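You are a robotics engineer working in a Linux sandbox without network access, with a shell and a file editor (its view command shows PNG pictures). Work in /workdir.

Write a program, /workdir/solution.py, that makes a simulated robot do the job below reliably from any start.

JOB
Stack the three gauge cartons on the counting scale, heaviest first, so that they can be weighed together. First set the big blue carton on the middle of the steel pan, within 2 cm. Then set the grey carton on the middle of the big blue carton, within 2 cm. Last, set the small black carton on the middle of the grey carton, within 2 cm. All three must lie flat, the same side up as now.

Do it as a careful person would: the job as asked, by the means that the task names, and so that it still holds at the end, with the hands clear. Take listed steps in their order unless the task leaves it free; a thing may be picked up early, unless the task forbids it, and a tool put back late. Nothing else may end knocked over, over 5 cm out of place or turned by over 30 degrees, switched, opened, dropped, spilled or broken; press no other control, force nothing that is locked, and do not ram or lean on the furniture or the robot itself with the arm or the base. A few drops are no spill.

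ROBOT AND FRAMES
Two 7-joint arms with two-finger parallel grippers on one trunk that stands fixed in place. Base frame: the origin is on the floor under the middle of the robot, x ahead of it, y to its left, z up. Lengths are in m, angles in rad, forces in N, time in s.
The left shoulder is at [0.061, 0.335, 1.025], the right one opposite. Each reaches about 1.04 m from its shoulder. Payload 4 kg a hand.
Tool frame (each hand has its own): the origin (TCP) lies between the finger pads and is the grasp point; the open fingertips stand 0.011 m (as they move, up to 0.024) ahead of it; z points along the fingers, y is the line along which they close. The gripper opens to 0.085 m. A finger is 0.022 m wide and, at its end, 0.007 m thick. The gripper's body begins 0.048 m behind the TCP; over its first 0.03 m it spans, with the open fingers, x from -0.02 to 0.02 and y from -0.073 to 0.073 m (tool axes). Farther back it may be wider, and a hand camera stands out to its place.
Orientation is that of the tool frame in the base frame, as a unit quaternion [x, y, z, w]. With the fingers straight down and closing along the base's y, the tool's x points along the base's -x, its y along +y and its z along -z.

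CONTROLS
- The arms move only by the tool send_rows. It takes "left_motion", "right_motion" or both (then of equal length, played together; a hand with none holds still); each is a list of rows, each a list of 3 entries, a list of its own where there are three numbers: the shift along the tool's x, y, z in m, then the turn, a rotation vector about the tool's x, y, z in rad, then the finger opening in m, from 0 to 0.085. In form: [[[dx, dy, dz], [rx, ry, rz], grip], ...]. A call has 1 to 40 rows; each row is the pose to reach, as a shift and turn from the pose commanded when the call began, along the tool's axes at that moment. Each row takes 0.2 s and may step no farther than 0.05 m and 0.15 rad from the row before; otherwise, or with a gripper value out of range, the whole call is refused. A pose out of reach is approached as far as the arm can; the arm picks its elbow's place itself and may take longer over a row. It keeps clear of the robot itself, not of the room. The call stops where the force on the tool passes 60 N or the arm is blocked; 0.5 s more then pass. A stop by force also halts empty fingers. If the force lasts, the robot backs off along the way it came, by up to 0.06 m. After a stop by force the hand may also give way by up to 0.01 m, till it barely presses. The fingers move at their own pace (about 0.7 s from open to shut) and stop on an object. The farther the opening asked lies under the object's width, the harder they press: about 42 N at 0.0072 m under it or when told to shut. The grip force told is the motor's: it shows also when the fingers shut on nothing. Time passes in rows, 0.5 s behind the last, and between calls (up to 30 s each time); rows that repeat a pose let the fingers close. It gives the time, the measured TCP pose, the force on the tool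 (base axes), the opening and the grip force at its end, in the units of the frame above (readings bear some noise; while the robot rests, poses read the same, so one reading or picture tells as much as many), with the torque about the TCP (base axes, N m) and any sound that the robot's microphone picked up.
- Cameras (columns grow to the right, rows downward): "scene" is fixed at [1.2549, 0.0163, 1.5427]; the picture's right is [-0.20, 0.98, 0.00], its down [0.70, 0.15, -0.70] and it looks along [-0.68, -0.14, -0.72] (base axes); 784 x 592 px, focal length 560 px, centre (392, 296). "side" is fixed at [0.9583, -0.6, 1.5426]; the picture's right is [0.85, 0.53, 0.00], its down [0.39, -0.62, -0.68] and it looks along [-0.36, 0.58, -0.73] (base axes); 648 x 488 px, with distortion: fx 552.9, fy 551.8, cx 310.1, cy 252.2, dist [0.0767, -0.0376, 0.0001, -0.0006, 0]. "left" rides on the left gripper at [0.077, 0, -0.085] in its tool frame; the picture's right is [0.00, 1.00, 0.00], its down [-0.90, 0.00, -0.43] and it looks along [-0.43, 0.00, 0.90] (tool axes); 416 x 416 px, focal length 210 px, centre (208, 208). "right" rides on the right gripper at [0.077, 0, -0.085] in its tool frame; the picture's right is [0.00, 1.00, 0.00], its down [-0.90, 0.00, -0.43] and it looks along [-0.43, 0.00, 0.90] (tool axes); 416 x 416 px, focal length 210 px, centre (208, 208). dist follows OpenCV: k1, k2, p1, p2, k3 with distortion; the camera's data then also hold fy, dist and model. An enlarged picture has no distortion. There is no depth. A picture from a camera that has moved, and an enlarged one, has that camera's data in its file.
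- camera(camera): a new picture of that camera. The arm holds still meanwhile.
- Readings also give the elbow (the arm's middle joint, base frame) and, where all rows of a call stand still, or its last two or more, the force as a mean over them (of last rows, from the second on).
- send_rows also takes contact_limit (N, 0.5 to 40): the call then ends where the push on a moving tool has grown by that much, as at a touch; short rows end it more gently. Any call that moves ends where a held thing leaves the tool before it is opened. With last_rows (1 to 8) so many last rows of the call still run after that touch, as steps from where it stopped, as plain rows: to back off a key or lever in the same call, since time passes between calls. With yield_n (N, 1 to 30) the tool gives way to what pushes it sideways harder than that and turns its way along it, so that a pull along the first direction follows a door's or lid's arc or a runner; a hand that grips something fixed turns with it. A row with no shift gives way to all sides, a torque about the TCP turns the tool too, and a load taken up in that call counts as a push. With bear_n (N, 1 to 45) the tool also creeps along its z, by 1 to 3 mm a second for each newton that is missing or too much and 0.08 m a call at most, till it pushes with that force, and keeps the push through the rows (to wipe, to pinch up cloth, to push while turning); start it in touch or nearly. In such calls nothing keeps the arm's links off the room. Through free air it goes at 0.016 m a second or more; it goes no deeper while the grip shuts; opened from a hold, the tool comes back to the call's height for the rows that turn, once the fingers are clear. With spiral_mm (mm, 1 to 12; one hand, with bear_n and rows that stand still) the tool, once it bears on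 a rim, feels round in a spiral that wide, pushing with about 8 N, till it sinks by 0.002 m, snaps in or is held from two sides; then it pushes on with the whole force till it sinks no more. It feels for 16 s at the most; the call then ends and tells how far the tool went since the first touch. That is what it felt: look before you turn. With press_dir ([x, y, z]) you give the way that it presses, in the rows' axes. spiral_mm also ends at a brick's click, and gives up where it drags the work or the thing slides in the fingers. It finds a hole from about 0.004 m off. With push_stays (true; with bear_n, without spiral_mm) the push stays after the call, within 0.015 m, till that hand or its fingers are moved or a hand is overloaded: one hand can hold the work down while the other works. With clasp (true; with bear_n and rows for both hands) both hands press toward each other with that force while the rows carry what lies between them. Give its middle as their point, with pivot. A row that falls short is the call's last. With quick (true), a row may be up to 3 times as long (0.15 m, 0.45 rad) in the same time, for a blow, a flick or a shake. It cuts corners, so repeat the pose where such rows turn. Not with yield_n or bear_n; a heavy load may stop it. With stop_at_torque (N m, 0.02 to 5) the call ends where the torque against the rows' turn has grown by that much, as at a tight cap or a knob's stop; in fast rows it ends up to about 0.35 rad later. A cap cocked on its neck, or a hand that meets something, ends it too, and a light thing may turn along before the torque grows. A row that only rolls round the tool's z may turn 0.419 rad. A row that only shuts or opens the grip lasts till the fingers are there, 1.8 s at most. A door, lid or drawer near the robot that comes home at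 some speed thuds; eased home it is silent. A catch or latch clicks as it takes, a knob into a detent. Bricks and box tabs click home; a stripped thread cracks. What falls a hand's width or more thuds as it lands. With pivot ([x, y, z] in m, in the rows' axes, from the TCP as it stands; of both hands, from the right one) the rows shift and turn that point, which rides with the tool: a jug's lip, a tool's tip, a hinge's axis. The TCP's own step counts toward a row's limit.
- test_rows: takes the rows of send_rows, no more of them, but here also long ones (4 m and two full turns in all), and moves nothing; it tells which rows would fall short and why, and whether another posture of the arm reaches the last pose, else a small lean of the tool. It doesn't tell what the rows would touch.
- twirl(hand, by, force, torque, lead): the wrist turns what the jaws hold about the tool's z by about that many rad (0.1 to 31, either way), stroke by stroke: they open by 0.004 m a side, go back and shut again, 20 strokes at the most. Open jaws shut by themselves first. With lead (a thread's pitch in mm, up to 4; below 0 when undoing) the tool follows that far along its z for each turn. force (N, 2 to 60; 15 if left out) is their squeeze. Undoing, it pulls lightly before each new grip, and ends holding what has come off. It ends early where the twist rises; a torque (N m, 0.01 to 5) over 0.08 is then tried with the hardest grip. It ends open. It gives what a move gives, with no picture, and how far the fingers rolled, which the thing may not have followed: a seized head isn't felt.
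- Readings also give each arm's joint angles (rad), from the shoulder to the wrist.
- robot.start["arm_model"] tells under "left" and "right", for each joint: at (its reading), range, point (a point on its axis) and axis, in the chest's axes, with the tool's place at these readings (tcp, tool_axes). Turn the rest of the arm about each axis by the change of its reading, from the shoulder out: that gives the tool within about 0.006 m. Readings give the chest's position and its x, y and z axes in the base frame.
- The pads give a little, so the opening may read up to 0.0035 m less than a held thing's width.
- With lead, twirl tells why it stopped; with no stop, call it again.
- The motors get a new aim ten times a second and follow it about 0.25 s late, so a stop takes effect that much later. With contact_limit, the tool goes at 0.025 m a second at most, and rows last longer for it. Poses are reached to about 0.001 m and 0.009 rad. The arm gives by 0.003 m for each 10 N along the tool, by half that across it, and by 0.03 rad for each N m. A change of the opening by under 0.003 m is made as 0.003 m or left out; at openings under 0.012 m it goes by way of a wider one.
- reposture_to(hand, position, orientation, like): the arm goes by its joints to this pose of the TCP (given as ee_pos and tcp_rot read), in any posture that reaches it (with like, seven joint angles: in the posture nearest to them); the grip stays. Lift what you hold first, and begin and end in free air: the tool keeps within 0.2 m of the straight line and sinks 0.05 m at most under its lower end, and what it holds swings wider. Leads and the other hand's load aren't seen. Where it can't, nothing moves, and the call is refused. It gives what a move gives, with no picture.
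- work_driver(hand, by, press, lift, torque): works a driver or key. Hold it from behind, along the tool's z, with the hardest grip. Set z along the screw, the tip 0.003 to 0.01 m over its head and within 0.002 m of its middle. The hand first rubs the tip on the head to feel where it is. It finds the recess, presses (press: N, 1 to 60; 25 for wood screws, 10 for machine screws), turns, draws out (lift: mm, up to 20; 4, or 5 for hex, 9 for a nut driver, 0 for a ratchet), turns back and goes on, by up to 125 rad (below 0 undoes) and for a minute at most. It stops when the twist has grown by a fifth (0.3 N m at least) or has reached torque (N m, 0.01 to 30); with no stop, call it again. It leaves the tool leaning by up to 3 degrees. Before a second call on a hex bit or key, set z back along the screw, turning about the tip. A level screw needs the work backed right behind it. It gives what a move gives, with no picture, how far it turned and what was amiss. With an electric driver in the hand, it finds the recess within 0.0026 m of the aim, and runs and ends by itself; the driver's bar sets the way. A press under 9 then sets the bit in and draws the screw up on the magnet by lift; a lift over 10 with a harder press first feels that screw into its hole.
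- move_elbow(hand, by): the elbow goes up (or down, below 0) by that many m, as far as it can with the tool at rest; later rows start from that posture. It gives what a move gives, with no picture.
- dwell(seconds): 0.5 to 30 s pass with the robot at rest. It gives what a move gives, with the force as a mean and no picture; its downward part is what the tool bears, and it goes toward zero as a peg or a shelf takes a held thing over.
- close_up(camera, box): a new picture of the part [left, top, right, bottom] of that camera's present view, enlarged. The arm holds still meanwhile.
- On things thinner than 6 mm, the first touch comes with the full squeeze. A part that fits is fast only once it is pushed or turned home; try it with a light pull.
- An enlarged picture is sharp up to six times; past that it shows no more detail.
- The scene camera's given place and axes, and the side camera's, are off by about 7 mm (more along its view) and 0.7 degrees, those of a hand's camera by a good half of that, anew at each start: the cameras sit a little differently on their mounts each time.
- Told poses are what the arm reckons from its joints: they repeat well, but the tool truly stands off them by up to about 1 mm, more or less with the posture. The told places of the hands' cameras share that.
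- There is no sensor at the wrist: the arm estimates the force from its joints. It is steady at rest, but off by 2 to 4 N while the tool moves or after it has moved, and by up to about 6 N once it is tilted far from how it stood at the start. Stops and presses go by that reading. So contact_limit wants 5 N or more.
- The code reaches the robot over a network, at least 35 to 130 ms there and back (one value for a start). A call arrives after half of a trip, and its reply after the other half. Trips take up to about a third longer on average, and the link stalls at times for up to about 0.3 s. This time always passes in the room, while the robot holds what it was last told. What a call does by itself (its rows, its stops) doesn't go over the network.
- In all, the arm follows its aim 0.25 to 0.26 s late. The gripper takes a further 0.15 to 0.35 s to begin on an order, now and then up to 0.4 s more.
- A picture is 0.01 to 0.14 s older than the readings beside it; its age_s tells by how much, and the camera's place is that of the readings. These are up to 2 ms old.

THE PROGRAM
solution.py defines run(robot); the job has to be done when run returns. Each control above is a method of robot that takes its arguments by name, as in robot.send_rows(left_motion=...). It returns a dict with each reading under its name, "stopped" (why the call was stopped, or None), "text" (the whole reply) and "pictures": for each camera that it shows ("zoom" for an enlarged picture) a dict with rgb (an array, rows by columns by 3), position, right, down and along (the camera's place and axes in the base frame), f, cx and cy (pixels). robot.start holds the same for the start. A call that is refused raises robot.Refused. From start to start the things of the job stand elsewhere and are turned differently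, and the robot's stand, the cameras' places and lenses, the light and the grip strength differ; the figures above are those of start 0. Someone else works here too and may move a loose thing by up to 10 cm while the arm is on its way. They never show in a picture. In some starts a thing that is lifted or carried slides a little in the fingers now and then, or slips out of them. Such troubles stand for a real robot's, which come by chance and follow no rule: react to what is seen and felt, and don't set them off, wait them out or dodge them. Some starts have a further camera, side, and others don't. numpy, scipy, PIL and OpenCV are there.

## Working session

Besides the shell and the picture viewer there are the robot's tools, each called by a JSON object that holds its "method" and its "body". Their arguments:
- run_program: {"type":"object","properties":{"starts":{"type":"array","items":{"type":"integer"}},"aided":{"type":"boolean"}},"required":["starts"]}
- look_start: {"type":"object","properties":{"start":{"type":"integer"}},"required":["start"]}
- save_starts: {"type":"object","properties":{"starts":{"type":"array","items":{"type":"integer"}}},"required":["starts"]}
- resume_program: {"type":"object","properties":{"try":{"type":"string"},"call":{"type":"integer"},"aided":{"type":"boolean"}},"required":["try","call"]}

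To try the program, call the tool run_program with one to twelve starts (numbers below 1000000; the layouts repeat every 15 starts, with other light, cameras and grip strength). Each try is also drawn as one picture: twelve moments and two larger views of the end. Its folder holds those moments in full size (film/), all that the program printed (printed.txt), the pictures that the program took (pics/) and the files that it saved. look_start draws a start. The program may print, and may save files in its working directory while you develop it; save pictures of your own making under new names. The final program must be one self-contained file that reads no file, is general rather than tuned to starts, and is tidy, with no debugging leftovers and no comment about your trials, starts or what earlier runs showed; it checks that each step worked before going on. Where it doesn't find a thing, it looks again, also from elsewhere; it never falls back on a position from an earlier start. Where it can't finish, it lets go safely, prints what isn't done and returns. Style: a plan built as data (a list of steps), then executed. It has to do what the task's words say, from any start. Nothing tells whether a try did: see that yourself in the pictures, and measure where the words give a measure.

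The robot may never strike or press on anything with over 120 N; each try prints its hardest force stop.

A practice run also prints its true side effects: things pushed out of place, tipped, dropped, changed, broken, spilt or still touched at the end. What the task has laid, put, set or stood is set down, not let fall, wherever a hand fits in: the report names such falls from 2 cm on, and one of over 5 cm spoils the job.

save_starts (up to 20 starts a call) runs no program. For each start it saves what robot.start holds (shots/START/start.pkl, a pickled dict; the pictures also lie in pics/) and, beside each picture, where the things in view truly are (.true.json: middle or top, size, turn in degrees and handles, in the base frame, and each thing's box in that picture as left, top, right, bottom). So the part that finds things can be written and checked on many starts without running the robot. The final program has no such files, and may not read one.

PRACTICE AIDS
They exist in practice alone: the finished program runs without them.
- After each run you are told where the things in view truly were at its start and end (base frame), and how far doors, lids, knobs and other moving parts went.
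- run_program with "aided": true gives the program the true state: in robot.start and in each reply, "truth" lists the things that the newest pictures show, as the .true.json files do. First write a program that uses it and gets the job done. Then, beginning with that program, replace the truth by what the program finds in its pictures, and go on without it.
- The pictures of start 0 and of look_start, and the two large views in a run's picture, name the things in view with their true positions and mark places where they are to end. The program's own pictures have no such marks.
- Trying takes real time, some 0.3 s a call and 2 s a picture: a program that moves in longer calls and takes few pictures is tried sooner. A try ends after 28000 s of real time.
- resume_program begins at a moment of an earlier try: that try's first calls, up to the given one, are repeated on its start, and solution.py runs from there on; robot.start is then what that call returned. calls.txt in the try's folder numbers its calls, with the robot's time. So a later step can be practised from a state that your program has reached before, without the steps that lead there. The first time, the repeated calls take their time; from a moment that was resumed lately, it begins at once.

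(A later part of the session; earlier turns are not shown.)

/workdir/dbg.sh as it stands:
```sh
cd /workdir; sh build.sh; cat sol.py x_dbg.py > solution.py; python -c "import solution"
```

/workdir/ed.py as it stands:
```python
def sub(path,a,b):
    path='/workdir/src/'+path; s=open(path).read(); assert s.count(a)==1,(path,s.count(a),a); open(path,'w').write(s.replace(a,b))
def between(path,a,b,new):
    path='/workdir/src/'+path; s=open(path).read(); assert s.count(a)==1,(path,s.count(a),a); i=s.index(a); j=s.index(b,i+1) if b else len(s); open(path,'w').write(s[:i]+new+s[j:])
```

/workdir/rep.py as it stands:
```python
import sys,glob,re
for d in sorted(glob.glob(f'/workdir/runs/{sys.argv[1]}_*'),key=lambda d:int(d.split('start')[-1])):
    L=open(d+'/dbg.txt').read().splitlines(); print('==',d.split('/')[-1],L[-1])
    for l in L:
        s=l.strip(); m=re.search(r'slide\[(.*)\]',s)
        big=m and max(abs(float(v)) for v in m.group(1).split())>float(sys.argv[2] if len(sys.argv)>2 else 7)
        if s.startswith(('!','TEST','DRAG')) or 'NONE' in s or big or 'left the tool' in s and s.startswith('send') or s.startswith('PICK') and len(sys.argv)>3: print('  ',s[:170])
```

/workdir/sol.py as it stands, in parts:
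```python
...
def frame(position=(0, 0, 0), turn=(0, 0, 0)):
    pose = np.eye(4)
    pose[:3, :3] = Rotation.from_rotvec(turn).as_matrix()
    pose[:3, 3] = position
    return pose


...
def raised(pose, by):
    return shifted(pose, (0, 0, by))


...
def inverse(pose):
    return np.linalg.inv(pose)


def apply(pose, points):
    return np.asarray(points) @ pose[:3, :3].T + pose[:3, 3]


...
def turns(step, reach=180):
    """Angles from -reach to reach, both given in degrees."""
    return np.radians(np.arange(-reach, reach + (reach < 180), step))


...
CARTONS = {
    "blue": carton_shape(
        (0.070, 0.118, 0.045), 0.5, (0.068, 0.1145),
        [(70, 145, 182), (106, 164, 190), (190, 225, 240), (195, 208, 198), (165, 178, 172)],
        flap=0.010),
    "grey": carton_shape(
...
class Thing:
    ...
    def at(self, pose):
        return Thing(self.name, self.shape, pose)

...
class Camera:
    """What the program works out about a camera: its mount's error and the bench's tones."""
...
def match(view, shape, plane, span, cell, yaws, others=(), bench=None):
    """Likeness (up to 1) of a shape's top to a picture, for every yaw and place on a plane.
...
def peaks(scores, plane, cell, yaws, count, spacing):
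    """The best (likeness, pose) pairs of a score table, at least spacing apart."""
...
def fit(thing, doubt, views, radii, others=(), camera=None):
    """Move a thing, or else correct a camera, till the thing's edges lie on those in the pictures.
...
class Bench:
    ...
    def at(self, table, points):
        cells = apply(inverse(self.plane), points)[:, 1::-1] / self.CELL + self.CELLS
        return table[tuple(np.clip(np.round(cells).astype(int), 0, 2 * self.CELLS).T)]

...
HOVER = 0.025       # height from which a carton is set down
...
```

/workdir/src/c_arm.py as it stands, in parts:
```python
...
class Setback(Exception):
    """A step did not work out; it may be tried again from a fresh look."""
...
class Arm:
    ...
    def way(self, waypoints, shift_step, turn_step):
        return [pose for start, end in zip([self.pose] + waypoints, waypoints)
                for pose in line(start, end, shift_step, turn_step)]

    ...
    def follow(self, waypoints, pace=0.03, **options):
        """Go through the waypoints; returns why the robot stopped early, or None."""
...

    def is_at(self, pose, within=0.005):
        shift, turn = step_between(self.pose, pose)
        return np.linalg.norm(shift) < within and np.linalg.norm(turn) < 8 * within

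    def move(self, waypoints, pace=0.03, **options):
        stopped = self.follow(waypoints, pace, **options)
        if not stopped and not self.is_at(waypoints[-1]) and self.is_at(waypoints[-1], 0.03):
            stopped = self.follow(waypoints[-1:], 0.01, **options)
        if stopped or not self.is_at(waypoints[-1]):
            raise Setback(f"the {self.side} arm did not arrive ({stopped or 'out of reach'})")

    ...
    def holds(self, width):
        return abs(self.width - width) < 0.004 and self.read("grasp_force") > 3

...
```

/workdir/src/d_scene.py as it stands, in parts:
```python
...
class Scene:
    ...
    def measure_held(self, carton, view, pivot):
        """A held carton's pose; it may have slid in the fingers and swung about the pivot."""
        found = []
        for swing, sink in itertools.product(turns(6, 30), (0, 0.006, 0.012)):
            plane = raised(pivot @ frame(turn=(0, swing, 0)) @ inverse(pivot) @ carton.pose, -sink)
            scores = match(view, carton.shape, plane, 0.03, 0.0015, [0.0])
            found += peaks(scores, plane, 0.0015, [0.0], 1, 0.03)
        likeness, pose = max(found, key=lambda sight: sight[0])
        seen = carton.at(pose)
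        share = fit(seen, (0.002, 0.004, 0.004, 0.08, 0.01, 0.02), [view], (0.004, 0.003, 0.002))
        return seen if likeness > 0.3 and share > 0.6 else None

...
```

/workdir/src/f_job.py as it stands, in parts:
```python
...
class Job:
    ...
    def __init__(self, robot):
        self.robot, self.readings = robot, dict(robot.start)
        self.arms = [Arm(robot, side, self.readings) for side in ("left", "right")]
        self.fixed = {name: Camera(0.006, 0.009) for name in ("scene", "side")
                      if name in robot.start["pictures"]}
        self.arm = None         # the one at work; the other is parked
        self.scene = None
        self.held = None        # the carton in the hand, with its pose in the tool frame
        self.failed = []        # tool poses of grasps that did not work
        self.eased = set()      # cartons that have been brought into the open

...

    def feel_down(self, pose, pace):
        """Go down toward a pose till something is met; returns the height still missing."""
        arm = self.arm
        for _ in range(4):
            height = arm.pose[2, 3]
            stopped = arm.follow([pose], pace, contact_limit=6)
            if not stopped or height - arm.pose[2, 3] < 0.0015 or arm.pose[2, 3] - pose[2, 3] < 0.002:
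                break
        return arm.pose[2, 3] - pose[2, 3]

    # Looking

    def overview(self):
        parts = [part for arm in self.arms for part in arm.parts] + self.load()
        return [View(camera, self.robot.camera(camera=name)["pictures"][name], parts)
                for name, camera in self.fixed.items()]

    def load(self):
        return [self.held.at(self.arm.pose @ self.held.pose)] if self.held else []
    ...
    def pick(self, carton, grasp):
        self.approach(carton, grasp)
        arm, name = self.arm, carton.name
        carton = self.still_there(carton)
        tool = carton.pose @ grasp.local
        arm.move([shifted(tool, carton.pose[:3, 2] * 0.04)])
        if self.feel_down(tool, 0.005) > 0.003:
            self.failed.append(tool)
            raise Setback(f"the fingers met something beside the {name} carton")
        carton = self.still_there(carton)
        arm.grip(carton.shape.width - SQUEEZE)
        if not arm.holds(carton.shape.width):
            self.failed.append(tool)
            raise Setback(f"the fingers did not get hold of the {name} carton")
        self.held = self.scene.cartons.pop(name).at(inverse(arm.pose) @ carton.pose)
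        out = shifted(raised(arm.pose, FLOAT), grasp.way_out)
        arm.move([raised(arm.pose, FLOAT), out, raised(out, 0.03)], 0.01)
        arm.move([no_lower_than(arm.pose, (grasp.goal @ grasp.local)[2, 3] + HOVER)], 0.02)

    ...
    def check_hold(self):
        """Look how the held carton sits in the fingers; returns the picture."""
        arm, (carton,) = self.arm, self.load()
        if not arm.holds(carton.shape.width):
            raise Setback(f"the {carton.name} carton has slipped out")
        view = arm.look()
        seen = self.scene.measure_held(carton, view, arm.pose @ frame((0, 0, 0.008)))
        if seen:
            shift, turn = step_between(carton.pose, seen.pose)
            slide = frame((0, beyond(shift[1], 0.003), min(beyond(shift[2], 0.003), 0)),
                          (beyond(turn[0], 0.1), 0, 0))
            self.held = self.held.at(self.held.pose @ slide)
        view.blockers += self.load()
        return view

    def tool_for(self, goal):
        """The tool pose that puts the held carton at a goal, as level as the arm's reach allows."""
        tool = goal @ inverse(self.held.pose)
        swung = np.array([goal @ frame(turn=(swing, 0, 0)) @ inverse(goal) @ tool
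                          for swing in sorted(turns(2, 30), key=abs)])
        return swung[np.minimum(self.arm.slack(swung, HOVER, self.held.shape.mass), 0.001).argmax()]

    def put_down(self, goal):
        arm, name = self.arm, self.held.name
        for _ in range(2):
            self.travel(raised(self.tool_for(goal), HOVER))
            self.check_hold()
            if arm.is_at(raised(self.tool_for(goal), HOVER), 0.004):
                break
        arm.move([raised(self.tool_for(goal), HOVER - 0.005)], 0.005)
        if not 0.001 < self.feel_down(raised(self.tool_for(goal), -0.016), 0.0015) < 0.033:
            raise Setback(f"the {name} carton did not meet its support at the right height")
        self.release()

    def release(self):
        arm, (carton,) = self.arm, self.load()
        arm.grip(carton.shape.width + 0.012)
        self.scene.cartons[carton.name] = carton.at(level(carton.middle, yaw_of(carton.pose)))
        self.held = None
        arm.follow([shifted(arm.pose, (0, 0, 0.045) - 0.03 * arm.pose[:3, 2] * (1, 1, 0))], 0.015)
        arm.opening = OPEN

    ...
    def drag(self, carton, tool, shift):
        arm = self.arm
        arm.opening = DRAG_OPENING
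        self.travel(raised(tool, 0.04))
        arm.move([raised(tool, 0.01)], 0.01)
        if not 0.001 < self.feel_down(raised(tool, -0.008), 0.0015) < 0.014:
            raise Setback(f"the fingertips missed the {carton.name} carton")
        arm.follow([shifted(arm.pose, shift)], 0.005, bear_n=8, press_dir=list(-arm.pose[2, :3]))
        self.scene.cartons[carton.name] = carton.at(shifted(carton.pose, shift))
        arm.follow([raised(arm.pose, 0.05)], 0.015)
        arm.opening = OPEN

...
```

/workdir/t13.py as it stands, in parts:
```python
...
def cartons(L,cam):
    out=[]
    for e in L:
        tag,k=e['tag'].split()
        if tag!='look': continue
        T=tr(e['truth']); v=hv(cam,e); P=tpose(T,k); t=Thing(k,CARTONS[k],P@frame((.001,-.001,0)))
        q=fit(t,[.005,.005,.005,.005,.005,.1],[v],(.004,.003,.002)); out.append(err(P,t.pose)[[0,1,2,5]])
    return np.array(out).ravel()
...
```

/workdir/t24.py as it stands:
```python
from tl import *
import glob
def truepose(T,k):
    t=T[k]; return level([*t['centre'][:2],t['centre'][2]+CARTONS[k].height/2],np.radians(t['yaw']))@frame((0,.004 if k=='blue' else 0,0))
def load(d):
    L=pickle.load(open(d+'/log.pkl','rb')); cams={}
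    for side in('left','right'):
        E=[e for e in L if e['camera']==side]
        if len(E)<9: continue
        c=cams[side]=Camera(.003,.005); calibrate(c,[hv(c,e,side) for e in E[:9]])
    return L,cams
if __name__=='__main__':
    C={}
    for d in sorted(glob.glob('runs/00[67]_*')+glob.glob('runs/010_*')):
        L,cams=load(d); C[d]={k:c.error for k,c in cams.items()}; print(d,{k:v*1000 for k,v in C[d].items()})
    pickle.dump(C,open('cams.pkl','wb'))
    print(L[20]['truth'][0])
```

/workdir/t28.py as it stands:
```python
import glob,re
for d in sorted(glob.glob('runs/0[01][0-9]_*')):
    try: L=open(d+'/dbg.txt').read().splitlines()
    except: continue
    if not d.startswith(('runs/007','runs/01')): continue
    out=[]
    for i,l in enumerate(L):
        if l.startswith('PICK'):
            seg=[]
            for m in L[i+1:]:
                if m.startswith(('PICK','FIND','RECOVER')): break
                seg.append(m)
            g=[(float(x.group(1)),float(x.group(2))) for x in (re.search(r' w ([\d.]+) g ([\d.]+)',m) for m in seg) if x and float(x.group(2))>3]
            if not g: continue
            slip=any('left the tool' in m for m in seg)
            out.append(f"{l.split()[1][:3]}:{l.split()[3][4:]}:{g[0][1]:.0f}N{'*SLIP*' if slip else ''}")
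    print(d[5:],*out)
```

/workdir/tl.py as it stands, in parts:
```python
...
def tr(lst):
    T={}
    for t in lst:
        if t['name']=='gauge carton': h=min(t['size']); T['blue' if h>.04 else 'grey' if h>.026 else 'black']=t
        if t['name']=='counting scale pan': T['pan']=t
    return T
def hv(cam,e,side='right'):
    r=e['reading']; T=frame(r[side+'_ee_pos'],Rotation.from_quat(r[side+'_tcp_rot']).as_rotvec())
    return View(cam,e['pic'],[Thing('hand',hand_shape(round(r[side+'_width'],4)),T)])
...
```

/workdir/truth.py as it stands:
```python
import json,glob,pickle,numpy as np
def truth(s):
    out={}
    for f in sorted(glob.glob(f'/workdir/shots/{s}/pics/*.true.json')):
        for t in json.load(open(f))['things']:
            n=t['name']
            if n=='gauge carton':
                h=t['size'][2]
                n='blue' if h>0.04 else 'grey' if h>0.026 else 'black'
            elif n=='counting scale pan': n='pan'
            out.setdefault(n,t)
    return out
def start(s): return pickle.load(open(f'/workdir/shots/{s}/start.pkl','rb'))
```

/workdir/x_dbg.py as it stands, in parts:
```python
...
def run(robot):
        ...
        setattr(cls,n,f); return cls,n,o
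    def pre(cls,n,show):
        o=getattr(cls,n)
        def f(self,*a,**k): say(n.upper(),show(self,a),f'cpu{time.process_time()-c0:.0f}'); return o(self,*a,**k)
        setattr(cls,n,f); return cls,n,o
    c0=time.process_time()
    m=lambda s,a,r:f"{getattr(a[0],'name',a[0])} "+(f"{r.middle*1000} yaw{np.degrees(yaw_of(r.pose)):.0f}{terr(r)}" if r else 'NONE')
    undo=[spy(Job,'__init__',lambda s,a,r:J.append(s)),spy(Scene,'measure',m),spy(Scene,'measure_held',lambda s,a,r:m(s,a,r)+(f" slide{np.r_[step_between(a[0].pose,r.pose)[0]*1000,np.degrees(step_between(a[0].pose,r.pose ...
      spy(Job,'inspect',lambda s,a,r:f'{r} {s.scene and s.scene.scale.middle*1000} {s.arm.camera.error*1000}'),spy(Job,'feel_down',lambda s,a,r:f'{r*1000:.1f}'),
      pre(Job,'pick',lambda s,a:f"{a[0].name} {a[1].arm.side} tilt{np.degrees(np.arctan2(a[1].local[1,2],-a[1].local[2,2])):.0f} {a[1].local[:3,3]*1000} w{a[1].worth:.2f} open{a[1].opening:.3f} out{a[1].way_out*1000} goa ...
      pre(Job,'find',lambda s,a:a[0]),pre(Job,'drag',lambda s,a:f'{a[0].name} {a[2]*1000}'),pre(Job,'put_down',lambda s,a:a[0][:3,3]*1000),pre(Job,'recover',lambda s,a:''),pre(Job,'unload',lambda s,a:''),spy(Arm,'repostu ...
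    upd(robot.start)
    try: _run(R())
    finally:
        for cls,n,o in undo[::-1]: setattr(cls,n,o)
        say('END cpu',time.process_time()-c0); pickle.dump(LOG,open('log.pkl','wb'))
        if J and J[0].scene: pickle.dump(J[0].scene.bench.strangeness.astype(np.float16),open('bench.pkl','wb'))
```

```bash
cd /workdir; python t28.py | grep ^013; grep -h -B2 "send.*left the tool" runs/013_start*/dbg.txt | cut -c1-130; python rep.py 013 7
```

```text
013_start106 blu:12:16N*SLIP* blu:-40:20N*SLIP* blu:-40:16N gre:-24:19N*SLIP* gre:-24:20N bla:40:16N*SLIP* bla:40:16N
013_start107 blu:36:22N*SLIP* blu:36:23N gre:40:23N bla:40:22N*SLIP* bla:40:23N
013_start108 blu:52:14N gre:44:17N*SLIP* gre:44:18N bla:44:15N
013_start111 blu:48:12N gre:44:12N*SLIP* gre:44:12N bla:44:11N
013_start116 blu:40:18N*SLIP* blu:40:18N gre:40:21N bla:40:18N*SLIP* bla:40:19N*SLIP* bla:40:18N
  measure blue [ 379.3 -368.   844.4] yaw-91 err[ 0.9  1.3 -0.1] tilt 0/0
    send r t106 [ 377.  -368.9  853.9] w 0.0694 g 16.2 f [0.2, -1.2, 0.3] 
    send r t108 [ 376.7 -368.7  887.7] w 0.0647 g 0.0 f [2.1, -1.5, -1.4] stopped in row 6 (right hand): the held thing left the t
--
    send r t150 [ 333.9 -352.1  839.7] w 0.0706 g 20.0 f [-1.6, -0.2, 6.4] 
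    send r t152 [ 333.5 -352.1  873.7] w 0.0706 g 19.0 f [0.6, -1.8, -3.8] 
    send r t153 [ 333.2 -352.6  943.3] w 0.0655 g 0.0 f [-0.3, -0.9, 0.2] stopped in row 4 (right hand): the held thing left the t
--
    send r t254 [ 379.1 -442.2  866. ] w 0.0499 g 18.8 f [-0.7, -1.0, -3.7] 
    send r t256 [ 379.9 -441.7  991.4] w 0.0499 g 19.1 f [-1.2, -0.9, -1.7] 
    send r t258 [ 400.3 -448.6  993.2] w 0.0449 g 0.1 f [-1.2, -0.6, -0.3] stopped in row 7 (right hand): the held thing left the 
--
  measure black [ 552.6 -741.3  817.3] yaw-87 err[-0.6  0.6 -0.7] tilt 0/0
    send r t382 [ 544.7 -742.1  826. ] w 0.0488 g 16.3 f [2.9, -2.0, -1.5] 
    send r t384 [ 545.2 -742.3  859.8] w 0.0445 g 0.3 f [0.8, -0.1, -2.4] stopped in row 5 (right hand): the held thing left the t
--
  measure blue [453.2 -95.3 844.6] yaw-45 err[1.7 1.6 0.1] tilt 0/0
    send r t109 [450.7 -98.1 851.1] w 0.0692 g 22.2 f [-3.9, 1.1, 2.7] 
    send r t111 [450.9 -98.4 879.8] w 0.0652 g 0.2 f [-4.1, -0.2, -1.2] stopped in row 6 (right hand): the held thing left the too
--
    send r t226 [ 710.2 -225.   826.7] w 0.0488 g 21.6 f [-2.2, -0.8, 2.5] 
    send r t227 [ 709.7 -224.4  859.8] w 0.0488 g 22.0 f [-0.8, -0.2, -2.2] 
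    send r t229 [ 709.7 -223.8  945.2] w 0.0432 g 0.0 f [-3.0, -0.4, -0.8] stopped in row 5 (right hand): the held thing left the 
--
    send r t122 [503.2 -57.2 830.6] w 0.0496 g 17.4 f [-1.5, 2.3, 1.1] 
    send r t124 [503.1 -56.7 864.3] w 0.0496 g 17.7 f [1.4, 3.0, -4.4] 
    send r t125 [503.6 -57.  918.9] w 0.0452 g 0.1 f [1.1, 3.7, -2.9] stopped in row 4 (right hand): the held thing left the tool;
--
  measure grey [ 647.3 -114.9  834.6] yaw-45 err[1.6 0.3 0.6] tilt 0/0
    send r t184 [ 644.6 -117.9  832.4] w 0.0501 g 11.5 f [-3.0, 0.1, 2.4] 
    send r t186 [ 644.3 -117.6  866.8] w 0.0447 g 0.1 f [-1.0, -0.3, 0.8] stopped in row 6 (right hand): the held thing left the t
--
  measure blue [543.2 -83.7 848.3] yaw-46 err[2.7 2.  3.8] tilt 0/0
    send r t96 [542.7 -85.3 842.6] w 0.0697 g 18.0 f [1.3, 0.1, -1.2] 
    send r t97 [542.7 -85.3 876.9] w 0.0652 g 0.1 f [2.8, -2.2, -2.4] stopped in row 5 (right hand): the held thing left the tool;
--
    send r t181 [ 776.4 -215.3  830.7] w 0.0484 g 18.0 f [2.8, -2.0, -1.2] 
    send r t183 [ 776.6 -214.8  864.4] w 0.0484 g 17.5 f [2.1, 0.1, -2.4] 
    send r t185 [ 776.8 -215.1  974.3] w 0.0445 g 0.1 f [2.0, -1.4, -2.3] stopped in row 6 (right hand): the held thing left the t
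--
  measure black [ 750.3 -223.9  821.4] yaw-55 err[2.1 1.4 3.4] tilt 0/0
    send r t217 [ 744.3 -228.   829.5] w 0.0484 g 18.8 f [1.9, 0.8, -1.1] 
    send r t219 [ 744.9 -228.   863.5] w 0.0445 g 0.7 f [1.1, -1.2, -0.1] stopped in row 5 (right hand): the held thing left the t
--
  !pick: the right arm did not arrive (stopped in row 5 (right hand): the held thing left the tool; the commanded pose is now the 
RECOVER  cpu55
    send r t220 [ 745.  -227.7  875.1] w 0.0445 g 0.0 f [1.3, -2.5, -2.3] stopped in row 1 (right hand): the held thing left the t
== 013_start106 END cpu 68.534790918
   send r t108 [ 376.7 -368.7  887.7] w 0.0647 g 0.0 f [2.1, -1.5, -1.4] stopped in row 6 (right hand): the held thing left the tool; the commanded pose is now the
   !move: the right arm did not arrive (stopped in row 6 (right hand): the held thing left the tool; the commanded pose is now the measured one)
   !pick: the right arm did not arrive (stopped in row 6 (right hand): the held thing left the tool; the commanded pose is now the measured one)
   measure blue NONE
   !pick: the blue carton is no longer where it was
   measure blue NONE
   send r t153 [ 333.2 -352.6  943.3] w 0.0655 g 0.0 f [-0.3, -0.9, 0.2] stopped in row 4 (right hand): the held thing left the tool; the commanded pose is now the
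   !move: the right arm did not arrive (stopped in row 4 (right hand): the held thing left the tool; the commanded pose is now the measured one)
   !pick: the right arm did not arrive (stopped in row 4 (right hand): the held thing left the tool; the commanded pose is now the measured one)
   send r t258 [ 400.3 -448.6  993.2] w 0.0449 g 0.1 f [-1.2, -0.6, -0.3] stopped in row 7 (right hand): the held thing left the tool; the commanded pose is now the ('heard'
   !move: the right arm did not arrive (stopped in row 7 (right hand): the held thing left the tool; the commanded pose is now the measured one)
   TEST right hand would fall short: row 5, 6, 7, 8, 9 (row 5: joint 1, 6 at its end (1 is at the shoulder); short by 0.019 m and 0.454 rad; another posture of the arm reach
   measure_held grey [ 503.1 -473.3  992.6] yaw89 err[  2.6   5.  -11.5] tilt 1/1 slide[  2.    4.3 -13.9   0.6   0.    0. ]
   measure_held grey [ 664.8 -527.5  979.4] yaw90 err[  2.5   5.2 -13.6] tilt 3/0 slide[  2.4   3.6 -12.7   0.2   0.    0.1]
   measure_held grey [ 662.1 -524.8  981.5] yaw90 err[  5.1   8.9 -20.6] tilt 3/0 slide[  4.6   6.4 -10.3   0.1   0.    0.2]
   TEST right hand would fall short: row 2, 3, 4 (row 2: joint 1 at its end (1 is at the shoulder); short by 0.026 m and 0.0 rad; another posture of the arm reaches the last
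   DRAG black [-15.4 -25.7   0. ] cpu63
   send r t384 [ 545.2 -742.3  859.8] w 0.0445 g 0.3 f [0.8, -0.1, -2.4] stopped in row 5 (right hand): the held thing left the tool; the commanded pose is now the
   !move: the right arm did not arrive (stopped in row 5 (right hand): the held thing left the tool; the commanded pose is now the measured one)
   !pick: the right arm did not arrive (stopped in row 5 (right hand): the held thing left the tool; the commanded pose is now the measured one)
== 013_start107 END cpu 60.217074626
   send r t111 [450.9 -98.4 879.8] w 0.0652 g 0.2 f [-4.1, -0.2, -1.2] stopped in row 6 (right hand): the held thing left the tool; the commanded pose is now the
   !move: the right arm did not arrive (stopped in row 6 (right hand): the held thing left the tool; the commanded pose is now the measured one)
   !pick: the right arm did not arrive (stopped in row 6 (right hand): the held thing left the tool; the commanded pose is now the measured one)
   DRAG black [-21.3  21.1   0. ] cpu55
   send r t229 [ 709.7 -223.8  945.2] w 0.0432 g 0.0 f [-3.0, -0.4, -0.8] stopped in row 5 (right hand): the held thing left the tool; the commanded pose is now the
   !move: the right arm did not arrive (stopped in row 5 (right hand): the held thing left the tool; the commanded pose is now the measured one)
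   !pick: the right arm did not arrive (stopped in row 5 (right hand): the held thing left the tool; the commanded pose is now the measured one)
== 013_start108 END cpu 49.845466734
   send r t125 [503.6 -57.  918.9] w 0.0452 g 0.1 f [1.1, 3.7, -2.9] stopped in row 4 (right hand): the held thing left the tool; the commanded pose is now the
   !move: the right arm did not arrive (stopped in row 4 (right hand): the held thing left the tool; the commanded pose is now the measured one)
   !pick: the right arm did not arrive (stopped in row 4 (right hand): the held thing left the tool; the commanded pose is now the measured one)
== 013_start111 END cpu 58.050711244
   measure black NONE
   measure_held blue [849.5  97.5 950.2] yaw-60 err[-0.8  3.3 -4.9] tilt 1/5 slide[ 1.   0.4 -8.6  5.2  0.1 -0.2]
   send r t186 [ 644.3 -117.6  866.8] w 0.0447 g 0.1 f [-1.0, -0.3, 0.8] stopped in row 6 (right hand): the held thing left the tool; the commanded pose is now the
   !move: the right arm did not arrive (stopped in row 6 (right hand): the held thing left the tool; the commanded pose is now the measured one)
   !pick: the right arm did not arrive (stopped in row 6 (right hand): the held thing left the tool; the commanded pose is now the measured one)
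   measure grey NONE
   !pick: the grey carton is no longer where it was
   measure grey NONE
== 013_start116 END cpu 60.235660771
   send r t97 [542.7 -85.3 876.9] w 0.0652 g 0.1 f [2.8, -2.2, -2.4] stopped in row 5 (right hand): the held thing left the tool; the commanded pose is now the
   !move: the right arm did not arrive (stopped in row 5 (right hand): the held thing left the tool; the commanded pose is now the measured one)
   !pick: the right arm did not arrive (stopped in row 5 (right hand): the held thing left the tool; the commanded pose is now the measured one)
   measure_held grey [817.5  61.  985.7] yaw-44 err[1.1 1.  0.6] tilt 3/5 slide[ 2.   0.1 -8.8  4.6  0.  -0.1]
   send r t185 [ 776.8 -215.1  974.3] w 0.0445 g 0.1 f [2.0, -1.4, -2.3] stopped in row 6 (right hand): the held thing left the tool; the commanded pose is now the ('heard',
   !move: the right arm did not arrive (stopped in row 6 (right hand): the held thing left the tool; the commanded pose is now the measured one)
   !pick: the right arm did not arrive (stopped in row 6 (right hand): the held thing left the tool; the commanded pose is now the measured one)
   DRAG black [-49.8  -4.5   0. ] cpu54
   send r t219 [ 744.9 -228.   863.5] w 0.0445 g 0.7 f [1.1, -1.2, -0.1] stopped in row 5 (right hand): the held thing left the tool; the commanded pose is now the
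   !move: the right arm did not arrive (stopped in row 5 (right hand): the held thing left the tool; the commanded pose is now the measured one)
   !pick: the right arm did not arrive (stopped in row 5 (right hand): the held thing left the tool; the commanded pose is now the measured one)
   send r t220 [ 745.  -227.7  875.1] w 0.0445 g 0.0 f [1.3, -2.5, -2.3] stopped in row 1 (right hand): the held thing left the tool; the commanded pose is now the
   measure_held black [ 816.9   59.4 1002.5] yaw-44 err[ 1.   0.2 -1.5] tilt 1/0 slide[  0.8   0.2 -10.5   0.    0.    0.2]
```

```bash
cd /workdir; awk '/PICK grey/{n++} n==2' runs/013_start106/dbg.txt | head -48 | cut -c1-190; cat t26.py | head -40
```

```text
PICK grey right tilt-24 [ 0.   3.3 -1.3] w3.02 open0.065 out[0. 0. 0.] goal[ 668.5 -529.9  966.4] cpu49
    repo r t296 [ 275.2 -401.  1157.1] w 0.0647 g 0.0 f [-1.2, -0.6, 2.0] 
  reposture True [-2.3 -0.7 -1.1  1.5 -0.2  2.  -1.6]
    pic#29 right
  measure grey [ 387.4 -439.1  833.4] yaw-71 err[ 2.1 -0.3 -0.6] tilt 0/0
    send r t302 [ 390.3 -438.   831.9] w 0.0647 g 0.0 f [0.5, 0.0, 2.3] 
  feel_down -0.2
    pic#30 right
  measure grey [ 386.8 -439.4  833.3] yaw-71 err[ 2.2 -0.9 -0.7] tilt 0/0
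    send r t304 [ 390.4 -437.6  832.1] w 0.0495 g 19.6 f [1.1, -0.3, 2.4] 
    send r t306 [ 391.  -437.9  866.2] w 0.0495 g 19.4 f [0.0, -0.5, -3.1] 
    send r t308 [ 390.6 -437.5  990.1] w 0.0495 g 19.1 f [-2.3, -0.6, -3.4] 
    send r t314 [ 500.1 -474.9 1004.2] w 0.0495 g 19.6 f [0.4, -1.2, -3.3] 
    send r t315 [ 503.4 -475.7 1005.3] w 0.0495 g 19.7 f [0.5, -0.1, -2.7] 
    pic#31 right
  measure_held grey [ 503.1 -473.3  992.6] yaw89 err[  2.6   5.  -11.5] tilt 1/1 slide[  2.    4.3 -13.9   0.6   0.    0. ]
  measure blue [ 667.4 -529.2  932.4] yaw89 err[ 0.7  3.6 -0.1] tilt 0/0
PUT_DOWN [ 668.5 -529.9  966.4] cpu51
    send r t320 [ 665.7 -530.3 1001.8] w 0.0495 g 19.8 f [1.4, -1.2, -1.7] 
    pic#32 right
  measure_held grey [ 664.8 -527.5  979.4] yaw90 err[  2.5   5.2 -13.6] tilt 3/0 slide[  2.4   3.6 -12.7   0.2   0.    0.1]
    send r t323 [ 666.5 -530.1 1011.1] w 0.0495 g 19.4 f [0.9, -0.9, -2.4] 
    pic#33 right
  measure_held grey [ 662.1 -524.8  981.5] yaw90 err[  5.1   8.9 -20.6] tilt 3/0 slide[  4.6   6.4 -10.3   0.1   0.    0.2]
    send r t325 [ 670.  -530.1 1012.8] w 0.0495 g 18.8 f [0.7, -0.1, -3.7] 
    send r t330 [ 670.1 -530.4  978.6] w 0.0495 g 19.9 f [2.6, 0.0, -0.3] 
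  feel_down 1.6
FIND grey cpu55
    pic#34 right
  measure grey [ 678.4 -528.8  953.4] yaw89 err[  1.1  -3.3 -12.5] tilt 0/3
FIND grey cpu55
    pic#35 right
  measure grey [ 673.8 -530.5  966.5] yaw89 err[-0.6  1.2  0.5] tilt 0/0
FIND black cpu56
    TEST right hand would fall short: row 2, 3, 4 (row 2: joint 1 at its end (1 is at the shoulder); short by 0.026 m and 0.0 rad; another posture of the arm reaches the last pose)
    repo r t346 [ 479.9 -719.8 1156.9] w 0.085 g 0.1 f [1.8, -1.3, 0.0] 
  reposture True [-1.7  0.9 -1.8  1.3  0.8  1.2  0.3]
    pic#36 right
  measure black [ 565.9 -719.4  817.4] yaw-91 err[ 0.4 -0.1 -0.6] tilt 0/0
DRAG black [-15.4 -25.7   0. ] cpu63
    send r t365 [ 565.9 -712.8  843.5] w 0.0199 g 0.1 f [-0.9, -1.6, 1.5] stopped in row 10 (right hand): the force on the tool changed by as much as was asked; the
    send r t366 [ 566.  -712.9  843.5] w 0.0199 g 0.1 f [-0.3, -1.7, 1.3] stopped in row 5 (right hand): the force on the tool changed by as much as was asked; the 
  feel_down 8.3
    send r t368 [ 551.8 -736.4  843.4] w 0.0195 g 0.1 f [1.2, 3.7, 9.4] 
FIND black cpu64
    pic#37 right
  measure black [ 551.7 -741.   817.4] yaw-89 err[-1.  -0.3 -0.6] tilt 0/0
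PICK black right tilt40 [ 0.  -7.   8.4] w2.69 open0.064 out[0. 0. 0.] goal[ 673.8 -530.5  984.5] cpu64
from t24 import *
C=pickle.load(open('cams.pkl','rb')); rng=np.random.default_rng(0); R=[]
def both(S,name,view,guess,rest):
    shape,others,yaws=CARTONS[name],S.things(name),turns(2.5,10)
    scores=match(view,shape,guess,.012,.0015,yaws,others); (like,pose),=peaks(scores,guess,.0015,yaws,1,.012)
    free=Thing(name,shape,pose); s1=fit(free,(0.004,0.004,0.008,0.1,0.1,0.05),[view],(0.005,0.003,0.002),others)
    flat=free.at(level((*pose[:2,3],rest),yaw_of(pose))); s2=fit(flat,(0.004,0.004,0.0003,0.001,0.001,0.05),[view],(0.005,0.003,0.002),others)
    return like,free,s1,flat,s2
for d in list(C):
    L=pickle.load(open(d+'/log.pkl','rb')); pan=None
    for e in L: pan=tr(e['truth']).get('pan',pan)
    for i,e in enumerate(L):
        side=e['camera']
        if side not in C[d] or e['reading'][side+'_grasp_force']>3 or i<11: continue
        cam=Camera(.003,.005); cam.error=C[d][side]; T=tr(e['truth']); T['pan']=pan; v=hv(cam,e,side)
        S=Scene.__new__(Scene); S.scale=Thing('scale',SCALE,tpose(T,'pan')); S.cartons={k:Thing(k,CARTONS[k],truepose(T,k)) for k in CARTONS if k in T}
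        for k,c in S.cartons.items():
            dist=np.linalg.norm(c.middle-v.pose[:3,3])
            if dist>.3 or S.shown_share(c,v)<.8 or T[k]['tilt']>1: continue
            like,free,s1,flat,s2=both(S,k,v,c.pose,c.middle[2]); row=[list(CARTONS).index(k),dist,like,s1,s2,(free.middle[2]-c.middle[2])*1e3,np.degrees(lean_of(free.pose)),apart(free.pose,c.pose)*1e3,apart(flat.pose,c.pose)*1e3]
            a=rng.choice([-1,1])*np.radians(10); W=raised(c.pose@frame(turn=(a,0,0)),.009)@inverse(c.pose)
            v2=hv(cam,e,side); v2.told=W@v2.told; v2.blockers=[b.at(W@b.pose) for b in v2.blockers]; S2=Scene.__new__(Scene); S2.scale=S.scale.at(W@S.scale.pose); S2.cartons={j:b.at(W@b.pose) for j,b in S.cartons.items()}
            like,free,s1,flat,s2=both(S2,k,v2,c.pose,c.middle[2]); R.append(row+[like,s1,s2,(free.middle[2]-c.middle[2])*1e3,np.degrees(lean_of(free.pose))])
R=np.array(R); np.save('lv.npy',R); np.set_printoptions(precision=2)
print(len(R)); print('flat err pct',np.percentile(R[:,8],[50,90,99,100]),'free',np.percentile(R[:,7],[50,90,99,100]))
print('level cartons: s2-s1',np.percentile(R[:,4]-R[:,3],[0,1,5,25,50]),'s2',np.percentile(R[:,4],[0,1,5,25,50]))
print('tilted: s2-s1',np.percentile(R[:,11]-R[:,10],[50,75,95,99,100]),'s2',np.percentile(R[:,11],[5,25,50,75,95]),'lean',np.percentile(R[:,13],[5,25,50,75,95]),'s1',np.percentile(R[:,10],[5,25,50]))
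print(R[(abs(R[:,5])>6)|(R[:,6]>7)|(R[:,8]>3.5)][:,:9])
```

```bash
cd /workdir; cat t24.py | head -30; cat > t29.py <<'E'
import glob,re,numpy as np
R=[]
for d in sorted(glob.glob('runs/01[013]_*')):
    tilt=None
    for l in open(d+'/dbg.txt'):
        if l.startswith('PICK'): tilt=int(l.split()[3][4:])
        if 'pic#' in l: pic=l.split()[0]
        if 'measure_held' in l:
            m=re.search(r'err\[(.*?)\] tilt (\S+)/(\S+) slide\[(.*?)\]',l)
            if not m: print(d,pic,l.strip()); continue
            e=[float(v) for v in m.group(1).split()]; s=[float(v) for v in m.group(4).split()]
            R.append((d[5:],pic,l.split()[1],tilt,e,s,m.group(2),m.group(3)))
for n in ('blue','grey','black'):
    E=np.array([r[4] for r in R if r[2]==n]); print(n,len(E),'mean',E.mean(0).round(1),'sd',E.std(0).round(1),'max',abs(E).max(0))
for r in R:
    if max(map(abs,r[4]))>6.5: print(r)
E
python t29.py
python - <<'E'
import pickle,numpy as np
from PIL import Image
L=pickle.load(open('/workdir/runs/013_start106/log.pkl','rb'))
Image.fromarray(np.hstack([L[i]['pic']['rgb'] for i in (30,31,33)]).astype(np.uint8)).save('/workdir/pics/h.png')
E
```

```text
from tl import *
import glob
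def truepose(T,k):
    t=T[k]; return level([*t['centre'][:2],t['centre'][2]+CARTONS[k].height/2],np.radians(t['yaw']))@frame((0,.004 if k=='blue' else 0,0))
def load(d):
    L=pickle.load(open(d+'/log.pkl','rb')); cams={}
    for side in('left','right'):
        E=[e for e in L if e['camera']==side]
        if len(E)<9: continue
        c=cams[side]=Camera(.003,.005); calibrate(c,[hv(c,e,side) for e in E[:9]])
    return L,cams
if __name__=='__main__':
    C={}
    for d in sorted(glob.glob('runs/00[67]_*')+glob.glob('runs/010_*')):
        L,cams=load(d); C[d]={k:c.error for k,c in cams.items()}; print(d,{k:v*1000 for k,v in C[d].items()})
    pickle.dump(C,open('cams.pkl','wb'))
    print(L[20]['truth'][0])
runs/010_start4 pic#45 measure_held black [49.6 53.8] NONE
runs/010_start4 pic#46 measure_held black [49.6 44. ] NONE
blue 30 mean [ 0.3  2.  -3.2] sd [1.1 1.5 1.9] max [2.3 5.4 7.2]
grey 55 mean [ 0.2  1.2 -3.7] sd [1.2 1.7 3.4] max [ 5.1  8.9 20.6]
black 54 mean [ 0.2  1.  -3.2] sd [0.8 1.2 2.2] max [ 2.4  5.  11.5]
('010_start9', 'pic#42', 'black', 60, [-0.7, 3.6, -10.9], [-3.7, 5.2, -11.2, 7.1, 0.2, -0.3], '0', '7')
('010_start9', 'pic#45', 'black', 60, [-0.3, 3.9, -9.0], [-3.3, -0.8, -0.9, 1.7, -0.0, 0.1], '3', '2')
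('011_start17', 'pic#17', 'blue', 40, [-0.3, 4.0, -6.9], [-0.2, 0.2, -5.2, 5.0, 0.1, -0.1], '0', '5')
('011_start18', 'pic#14', 'blue', 52, [-0.4, 1.8, -7.2], [-0.7, 0.8, -3.9, 5.3, 0.0, -0.5], '2', '5')
('011_start24', 'pic#34', 'black', 56, [-0.8, 5.0, -11.5], [-0.4, 5.6, -10.3, 3.4, 0.0, -0.6], '0', '4')
('013_start106', 'pic#31', 'grey', -24, [2.6, 5.0, -11.5], [2.0, 4.3, -13.9, 0.6, 0.0, 0.0], '1', '1')
('013_start106', 'pic#32', 'grey', -24, [2.5, 5.2, -13.6], [2.4, 3.6, -12.7, 0.2, 0.0, 0.1], '3', '0')
('013_start106', 'pic#33', 'grey', -24, [5.1, 8.9, -20.6], [4.6, 6.4, -10.3, 0.1, 0.0, 0.2], '3', '0')
```

View /workdir/pics/h.png

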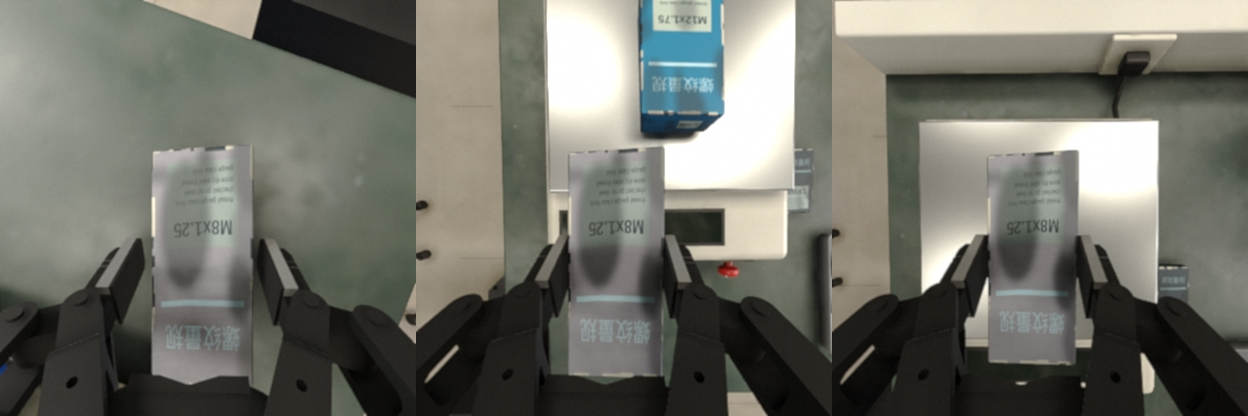

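```bash
cd /workdir; cat tl.py; cat ed.py
```

```text
from sol import *
from truth import *
from dev import sheet
import time,sys,pickle
np.set_printoptions(precision=1,suppress=True,linewidth=200)
def tpose(T,k):
    t=T[k]
    if k=='pan': return level(t['top'],np.radians(t['yaw']))
    return level([*t['centre'][:2],t['foot_top_z'][1]],np.radians(t['yaw']))@frame((0,.004 if k=='blue' else 0,0))
def tr(lst):
    T={}
    for t in lst:
        if t['name']=='gauge carton': h=min(t['size']); T['blue' if h>.04 else 'grey' if h>.026 else 'black']=t
        if t['name']=='counting scale pan': T['pan']=t
    return T
def hv(cam,e,side='right'):
    r=e['reading']; T=frame(r[side+'_ee_pos'],Rotation.from_quat(r[side+'_tcp_rot']).as_rotvec())
    return View(cam,e['pic'],[Thing('hand',hand_shape(round(r[side+'_width'],4)),T)])
def err(P,Q):
    s,t=step_between(P,Q); return np.r_[s*1000,np.degrees(t)]
def fixed(d):
    parts=[p for h in('left','right') for p in Arm(None,h,d).parts]
    return [View(Camera(.006,.009),d['pictures'][c],parts) for c in('scene','side') if c in d['pictures']]
def benchpic(b):
    o=np.zeros(b.strangeness.shape+(3,),np.uint8); f=np.isfinite(b.strangeness)
    o[f]=np.clip(b.strangeness[f]*700+70,0,255)[:,None]; o[~f]=(0,0,90); o[b.to_clutter==0]=(255,0,0); o[(b.to_edge>0)&(b.to_edge<.004)]=(0,255,0)
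    return o[::-1]
def sub(path,a,b):
    path='/workdir/src/'+path; s=open(path).read(); assert s.count(a)==1,(path,s.count(a),a); open(path,'w').write(s.replace(a,b))
def between(path,a,b,new):
    path='/workdir/src/'+path; s=open(path).read(); assert s.count(a)==1,(path,s.count(a),a); i=s.index(a); j=s.index(b,i+1) if b else len(s); open(path,'w').write(s[:i]+new+s[j:])
```

```bash
cd /workdir; cat > t30.py <<'E'
from t24 import *
def toolpose(e):
    r=e['reading']; s=e['camera']; return frame(r[s+'_ee_pos'],Rotation.from_quat(r[s+'_tcp_rot']).as_rotvec())
cases=[]
for d in sorted(glob.glob('runs/01[013]_*')):
    L,cams=load(d); prev=None
    for i,e in enumerate(L):
        s=e['camera']
        if s not in cams: continue
        if e['reading'][s+'_grasp_force']<3: prev=e; continue
        T=tr(e['truth']); tool=toolpose(e)
        ks=[k for k in CARTONS if k in T and k in tr(prev['truth'])]
        if not ks: continue
        k=min(ks,key=lambda k:np.linalg.norm(np.array(T[k]['centre'])-tool[:3,3]))
        if np.linalg.norm(np.array(T[k]['centre'])-tool[:3,3])>.06: continue
        hold=inverse(toolpose(prev))@truepose(tr(prev['truth']),k)
        cases.append((d,i,k,cams[s].error,e,prev,hold))
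pickle.dump(cases,open('held.pkl','wb')); print(len(cases))
E
python t30.py; cat > t31.py <<'E'
from t24 import *
from t30f import *
E
cat > t31.py <<'E'
from t24 import *
def toolpose(e):
    r=e['reading']; s=e['camera']; return frame(r[s+'_ee_pos'],Rotation.from_quat(r[s+'_tcp_rot']).as_rotvec())
def mh(carton,view,pivot,sinks,doubt,radii,hide):
    found=[]
    for swing,sink in itertools.product(turns(6,30),sinks):
        plane=raised(pivot@frame(turn=(0,swing,0))@inverse(pivot)@carton.pose,-sink)
        found+=peaks(match(view,carton.shape,plane,0.03,0.0015,[0.0]),plane,0.0015,[0.0],1,0.03)
    like,pose=max(found,key=lambda s:s[0]); seen=carton.at(pose.copy()); out=[seen.pose.copy()]
    for db in doubt:
        seen=carton.at(pose.copy()); share=fit(seen,db,[view],radii); out.append(seen.pose.copy())
    return like,out
R=[]
for d,i,k,ce,e,prev,hold in pickle.load(open('held.pkl','rb')):
    cam=Camera(.003,.005); cam.error=ce; v=hv(cam,e,e['camera']); tool=toolpose(e); c=Thing(k,CARTONS[k],tool@hold); t=tr(e['truth'])[k]
    like,out=mh(c,v,tool@frame((0,0,.008)),(0,.006,.012,.018),[(0.002,0.004,0.004,0.08,0.01,0.02),(0.002,0.006,0.01,0.08,0.01,0.02)],(0.004,0.003,0.002),0)
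    er=lambda P:(apply(P,(0,-.004 if k=='blue' else 0,-c.shape.height/2))-t['centre'])@P[:3,:3]*1000
    R.append((d,i,k,like,er(c.pose),*[er(P) for P in out]))
for k in CARTONS:
    for j,n in enumerate(('none','match','fit4','fit10')):
        E=np.array([r[4+j] for r in R if r[2]==k]); print(k,n,len(E),'mean',E.mean(0),'sd',E.std(0),'max',abs(E).max(0))
for r in R:
    if max(abs(r[6]).max(),abs(r[4]).max())>8: print(*r)
E
python t31.py
```

```text
141
blue none 30 mean [-1.  -0.3  0.8] sd [1.3 0.7 1.7] max [4.1 1.8 5.7]
blue match 30 mean [ 0.5  1.7 -4.9] sd [0.9 2.2 3.1] max [ 3.   5.8 13.2]
blue fit4 30 mean [ 0.4  1.4 -3.2] sd [0.9 1.7 2.4] max [ 2.3  5.2 12.7]
blue fit10 30 mean [ 0.5  1.2 -2.9] sd [0.9 1.6 2.3] max [ 2.4  4.8 12.6]
grey none 55 mean [-0.2  0.1  1.5] sd [1.4 0.7 2.9] max [ 3.5  1.8 11.2]
grey match 55 mean [ 1.   0.6 -4. ] sd [1.4 1.6 3.5] max [ 4.2  5.6 14.7]
grey fit4 55 mean [ 0.2  0.8 -3.1] sd [1.1 1.3 2.8] max [ 4.6  7.1 18.6]
grey fit10 55 mean [ 0.2  0.8 -2.9] sd [1.2 1.3 2.7] max [ 4.8  7.4 19.4]
black none 56 mean [ 0.  -0.2  1.6] sd [1.3 0.6 3.2] max [ 3.3  1.2 12.1]
black match 56 mean [-0.2  1.4 -6.6] sd [0.9 1.7 3.6] max [ 1.9  7.3 17.2]
black fit4 56 mean [ 0.2  1.1 -4.3] sd [0.8 1.4 3.5] max [ 2.3  7.2 15.2]
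black fit10 56 mean [ 0.2  0.8 -3.7] sd [0.8 1.2 3.1] max [ 2.7  3.8 13.5]
runs/010_start4 45 black 0.49381619691848755 [-0.  -0.2  0.2] [ -0.1   1.6 -12.6] [ -0.2   0.4 -11.7] [-0.2 -2.  -9.1]
runs/010_start4 46 black 0.49769705533981323 [-0.5 -0.2 -0.3] [ -0.6   1.9 -12.9] [ -0.7   1.5 -12.6] [ -0.7   1.3 -12.4]
runs/010_start9 36 black 0.7274132370948792 [0.5 0.5 8.3] [ 0.5  3.  -6.6] [ 0.3  1.1 -3.3] [ 0.3  1.  -2.9]
runs/010_start9 37 black 0.730718731880188 [0.5 0.4 9. ] [ -1.    3.8 -10.5] [-0.   2.  -4.6] [-0.1  1.7 -3.9]
runs/010_start9 42 black 0.6040319800376892 [ 2.3 -0.8 -0.5] [ -0.7   3.6 -12.4] [ -0.7   3.6 -10.8] [-0.5  3.2 -9.8]
runs/011_start19 34 black 0.48476526141166687 [-2.4 -0.6  0.3] [ -0.8   7.3 -17.2] [ -0.6   7.2 -15.2] [ -0.5   3.8 -13.4]
runs/011_start20 28 black 0.5432166457176208 [-0.9 -0.3 -0.6] [  0.6   3.4 -12.7] [  0.8   3.8 -10. ] [ 0.8  3.8 -9.8]
runs/011_start22 23 blue 0.7562152147293091 [ 0.2 -1.8  2.3] [ -1.3  -3.2 -13.2] [ -0.5  -3.5 -12.7] [ -0.5  -3.5 -12.6]
runs/011_start22 31 grey 0.6733218431472778 [ 0.6 -1.3  2.4] [ 0.6  1.5 -9.6] [ 0.7  1.5 -9.1] [-0.3 -0.3 -3.8]
runs/011_start22 37 black 0.6840731501579285 [-0.1  0.6 11.5] [-0.   4.8 -7.6] [ 0.   3.2 -5.1] [ 0.   0.9 -2.6]
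runs/011_start22 38 black 0.6910641193389893 [-0.4  1.2 12.1] [-0.3  5.1 -7.1] [ 0.3  2.6 -3.6] [ 0.2  1.9 -2.7]
runs/013_start106 31 grey 0.5161063075065613 [-1.9  1.8  3.4] [  4.2   5.6 -14.7] [  4.6   7.1 -18.6] [  4.8   7.4 -19.4]
runs/013_start106 32 grey 0.5855355858802795 [-2.5  1.5 10.9] [ 2.1  3.  -7.1] [-0.3  0.9 -3.9] [-0.3  0.7 -3.4]
runs/013_start106 33 grey 0.5901058316230774 [-2.   1.8 11.2] [ 2.4  3.3 -6.8] [ 0.4  1.7 -3.9] [ 0.5  1.6 -3.7]
runs/013_start111 41 black 0.5481834411621094 [-0.1  0.7  0.3] [  1.3   2.4 -16.6] [  1.5   1.6 -14.4] [  1.5   0.2 -13.5]
runs/013_start111 42 black 0.5679872035980225 [0.4 0.2 0.9] [  1.8   1.6 -16.3] [  2.3   0.1 -15.2] [  2.7  -1.1 -10.9]
```

```bash
cd /workdir; python - <<'E'
from ed import *
sub('d_scene.py','turns(6, 30), (0, 0.006, 0.012))','turns(6, 30), (0, 0.006, 0.012, 0.018))')
sub('d_scene.py','(0.002, 0.004, 0.004, 0.08, 0.01, 0.02)','(0.002, 0.006, 0.01, 0.08, 0.01, 0.02)')
sub('f_job.py','''        self.failed = []  ''','''        self.gripped = None     # that pose as it was before the carton could slide
        self.failed = []  ''')
between('f_job.py','    def feel_down(','    # Looking','''    def feel_down(self, pose, pace):
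        """Go down toward a pose; returns whether something was met on the way."""
        arm = self.arm
        for _ in range(4):
            height = arm.pose[2, 3]
            if not arm.follow([pose], pace, contact_limit=6):
                return False
            if height - arm.pose[2, 3] < 0.0015 or arm.height_over(pose) < 0.002:
                break
        return True

''')
sub('c_arm.py','''    def is_at(self''','''    def height_over(self, pose):
        return self.pose[2, 3] - pose[2, 3]

    def is_at(self''')
sub('f_job.py','''        if self.feel_down(tool, 0.005) > 0.003:
''','''        self.feel_down(tool, 0.005)
        if arm.height_over(tool) > 0.003:
''')
sub('f_job.py','''        self.held = self.scene.cartons.pop(name).at(inverse(arm.pose) @ carton.pose)
''','''        self.gripped = inverse(arm.pose) @ carton.pose
        self.held = self.scene.cartons.pop(name).at(self.gripped)
''')
sub('f_job.py','''        arm, (carton,) = self.arm, self.load()
        if not arm.holds(carton.shape.width):
            raise Setback(f"the {carton.name} carton has slipped out")''','''        arm, carton = self.arm, self.held.at(self.arm.pose @ self.gripped)
        if not arm.holds(carton.shape.width):
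            raise Setback(f"the {carton.name} carton has slipped out")''')
sub('f_job.py','self.held = self.held.at(self.held.pose @ slide)','self.held = self.held.at(self.gripped @ slide)')
between('f_job.py','        arm.move([raised(self.tool_for(goal), HOVER - 0.005)], 0.005)','        self.release()\n\n    def release','''        tool = self.tool_for(goal)
        sunk = max(tool[2, 3] - (goal @ inverse(self.gripped))[2, 3], 0)
        arm.move([raised(tool, HOVER - 0.005)], 0.005)
        if not self.feel_down(raised(tool, -0.016 - sunk), 0.0015) or arm.height_over(tool) > 0.017:
            raise Setback(f"the {name} carton did not meet its support at the right height")
''')
sub('f_job.py','''        if not 0.001 < self.feel_down(raised(tool, -0.008), 0.0015) < 0.014:''','''        if not self.feel_down(raised(tool, -0.008), 0.0015) or arm.height_over(tool) > 0.006:''')
E
sed -i "s/spy(Job,'feel_down',lambda s,a,r:f'{r\*1000:.1f}')/spy(Job,'feel_down',lambda s,a,r:f'{r} {s.arm.height_over(a[0])*1000:.1f}')/" x_dbg.py; sh dbg.sh; grep -h -A0 "feel_down" runs/01[13]_*/dbg.txt | awk '{print int($2+0.5)}' | sort -n | uniq -c | tr '\n' ';'; grep -n "feel_down" x_dbg.py | cut -c1-220
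```

```text
    173 0;      8 1;      1 2;      1 6;      3 8;      1 9;      2 12;      7 13;     17 14;     20 15;      4 16;47:      spy(Job,'inspect',lambda s,a,r:f'{r} {s.scene and s.scene.scale.middle*1000} {s.arm.camera.error*1000}'),spy(Job,'feel_down',lambda s,a,r:f'{r} {s.arm.height_over(a[0])*1000:.1f}'),
```

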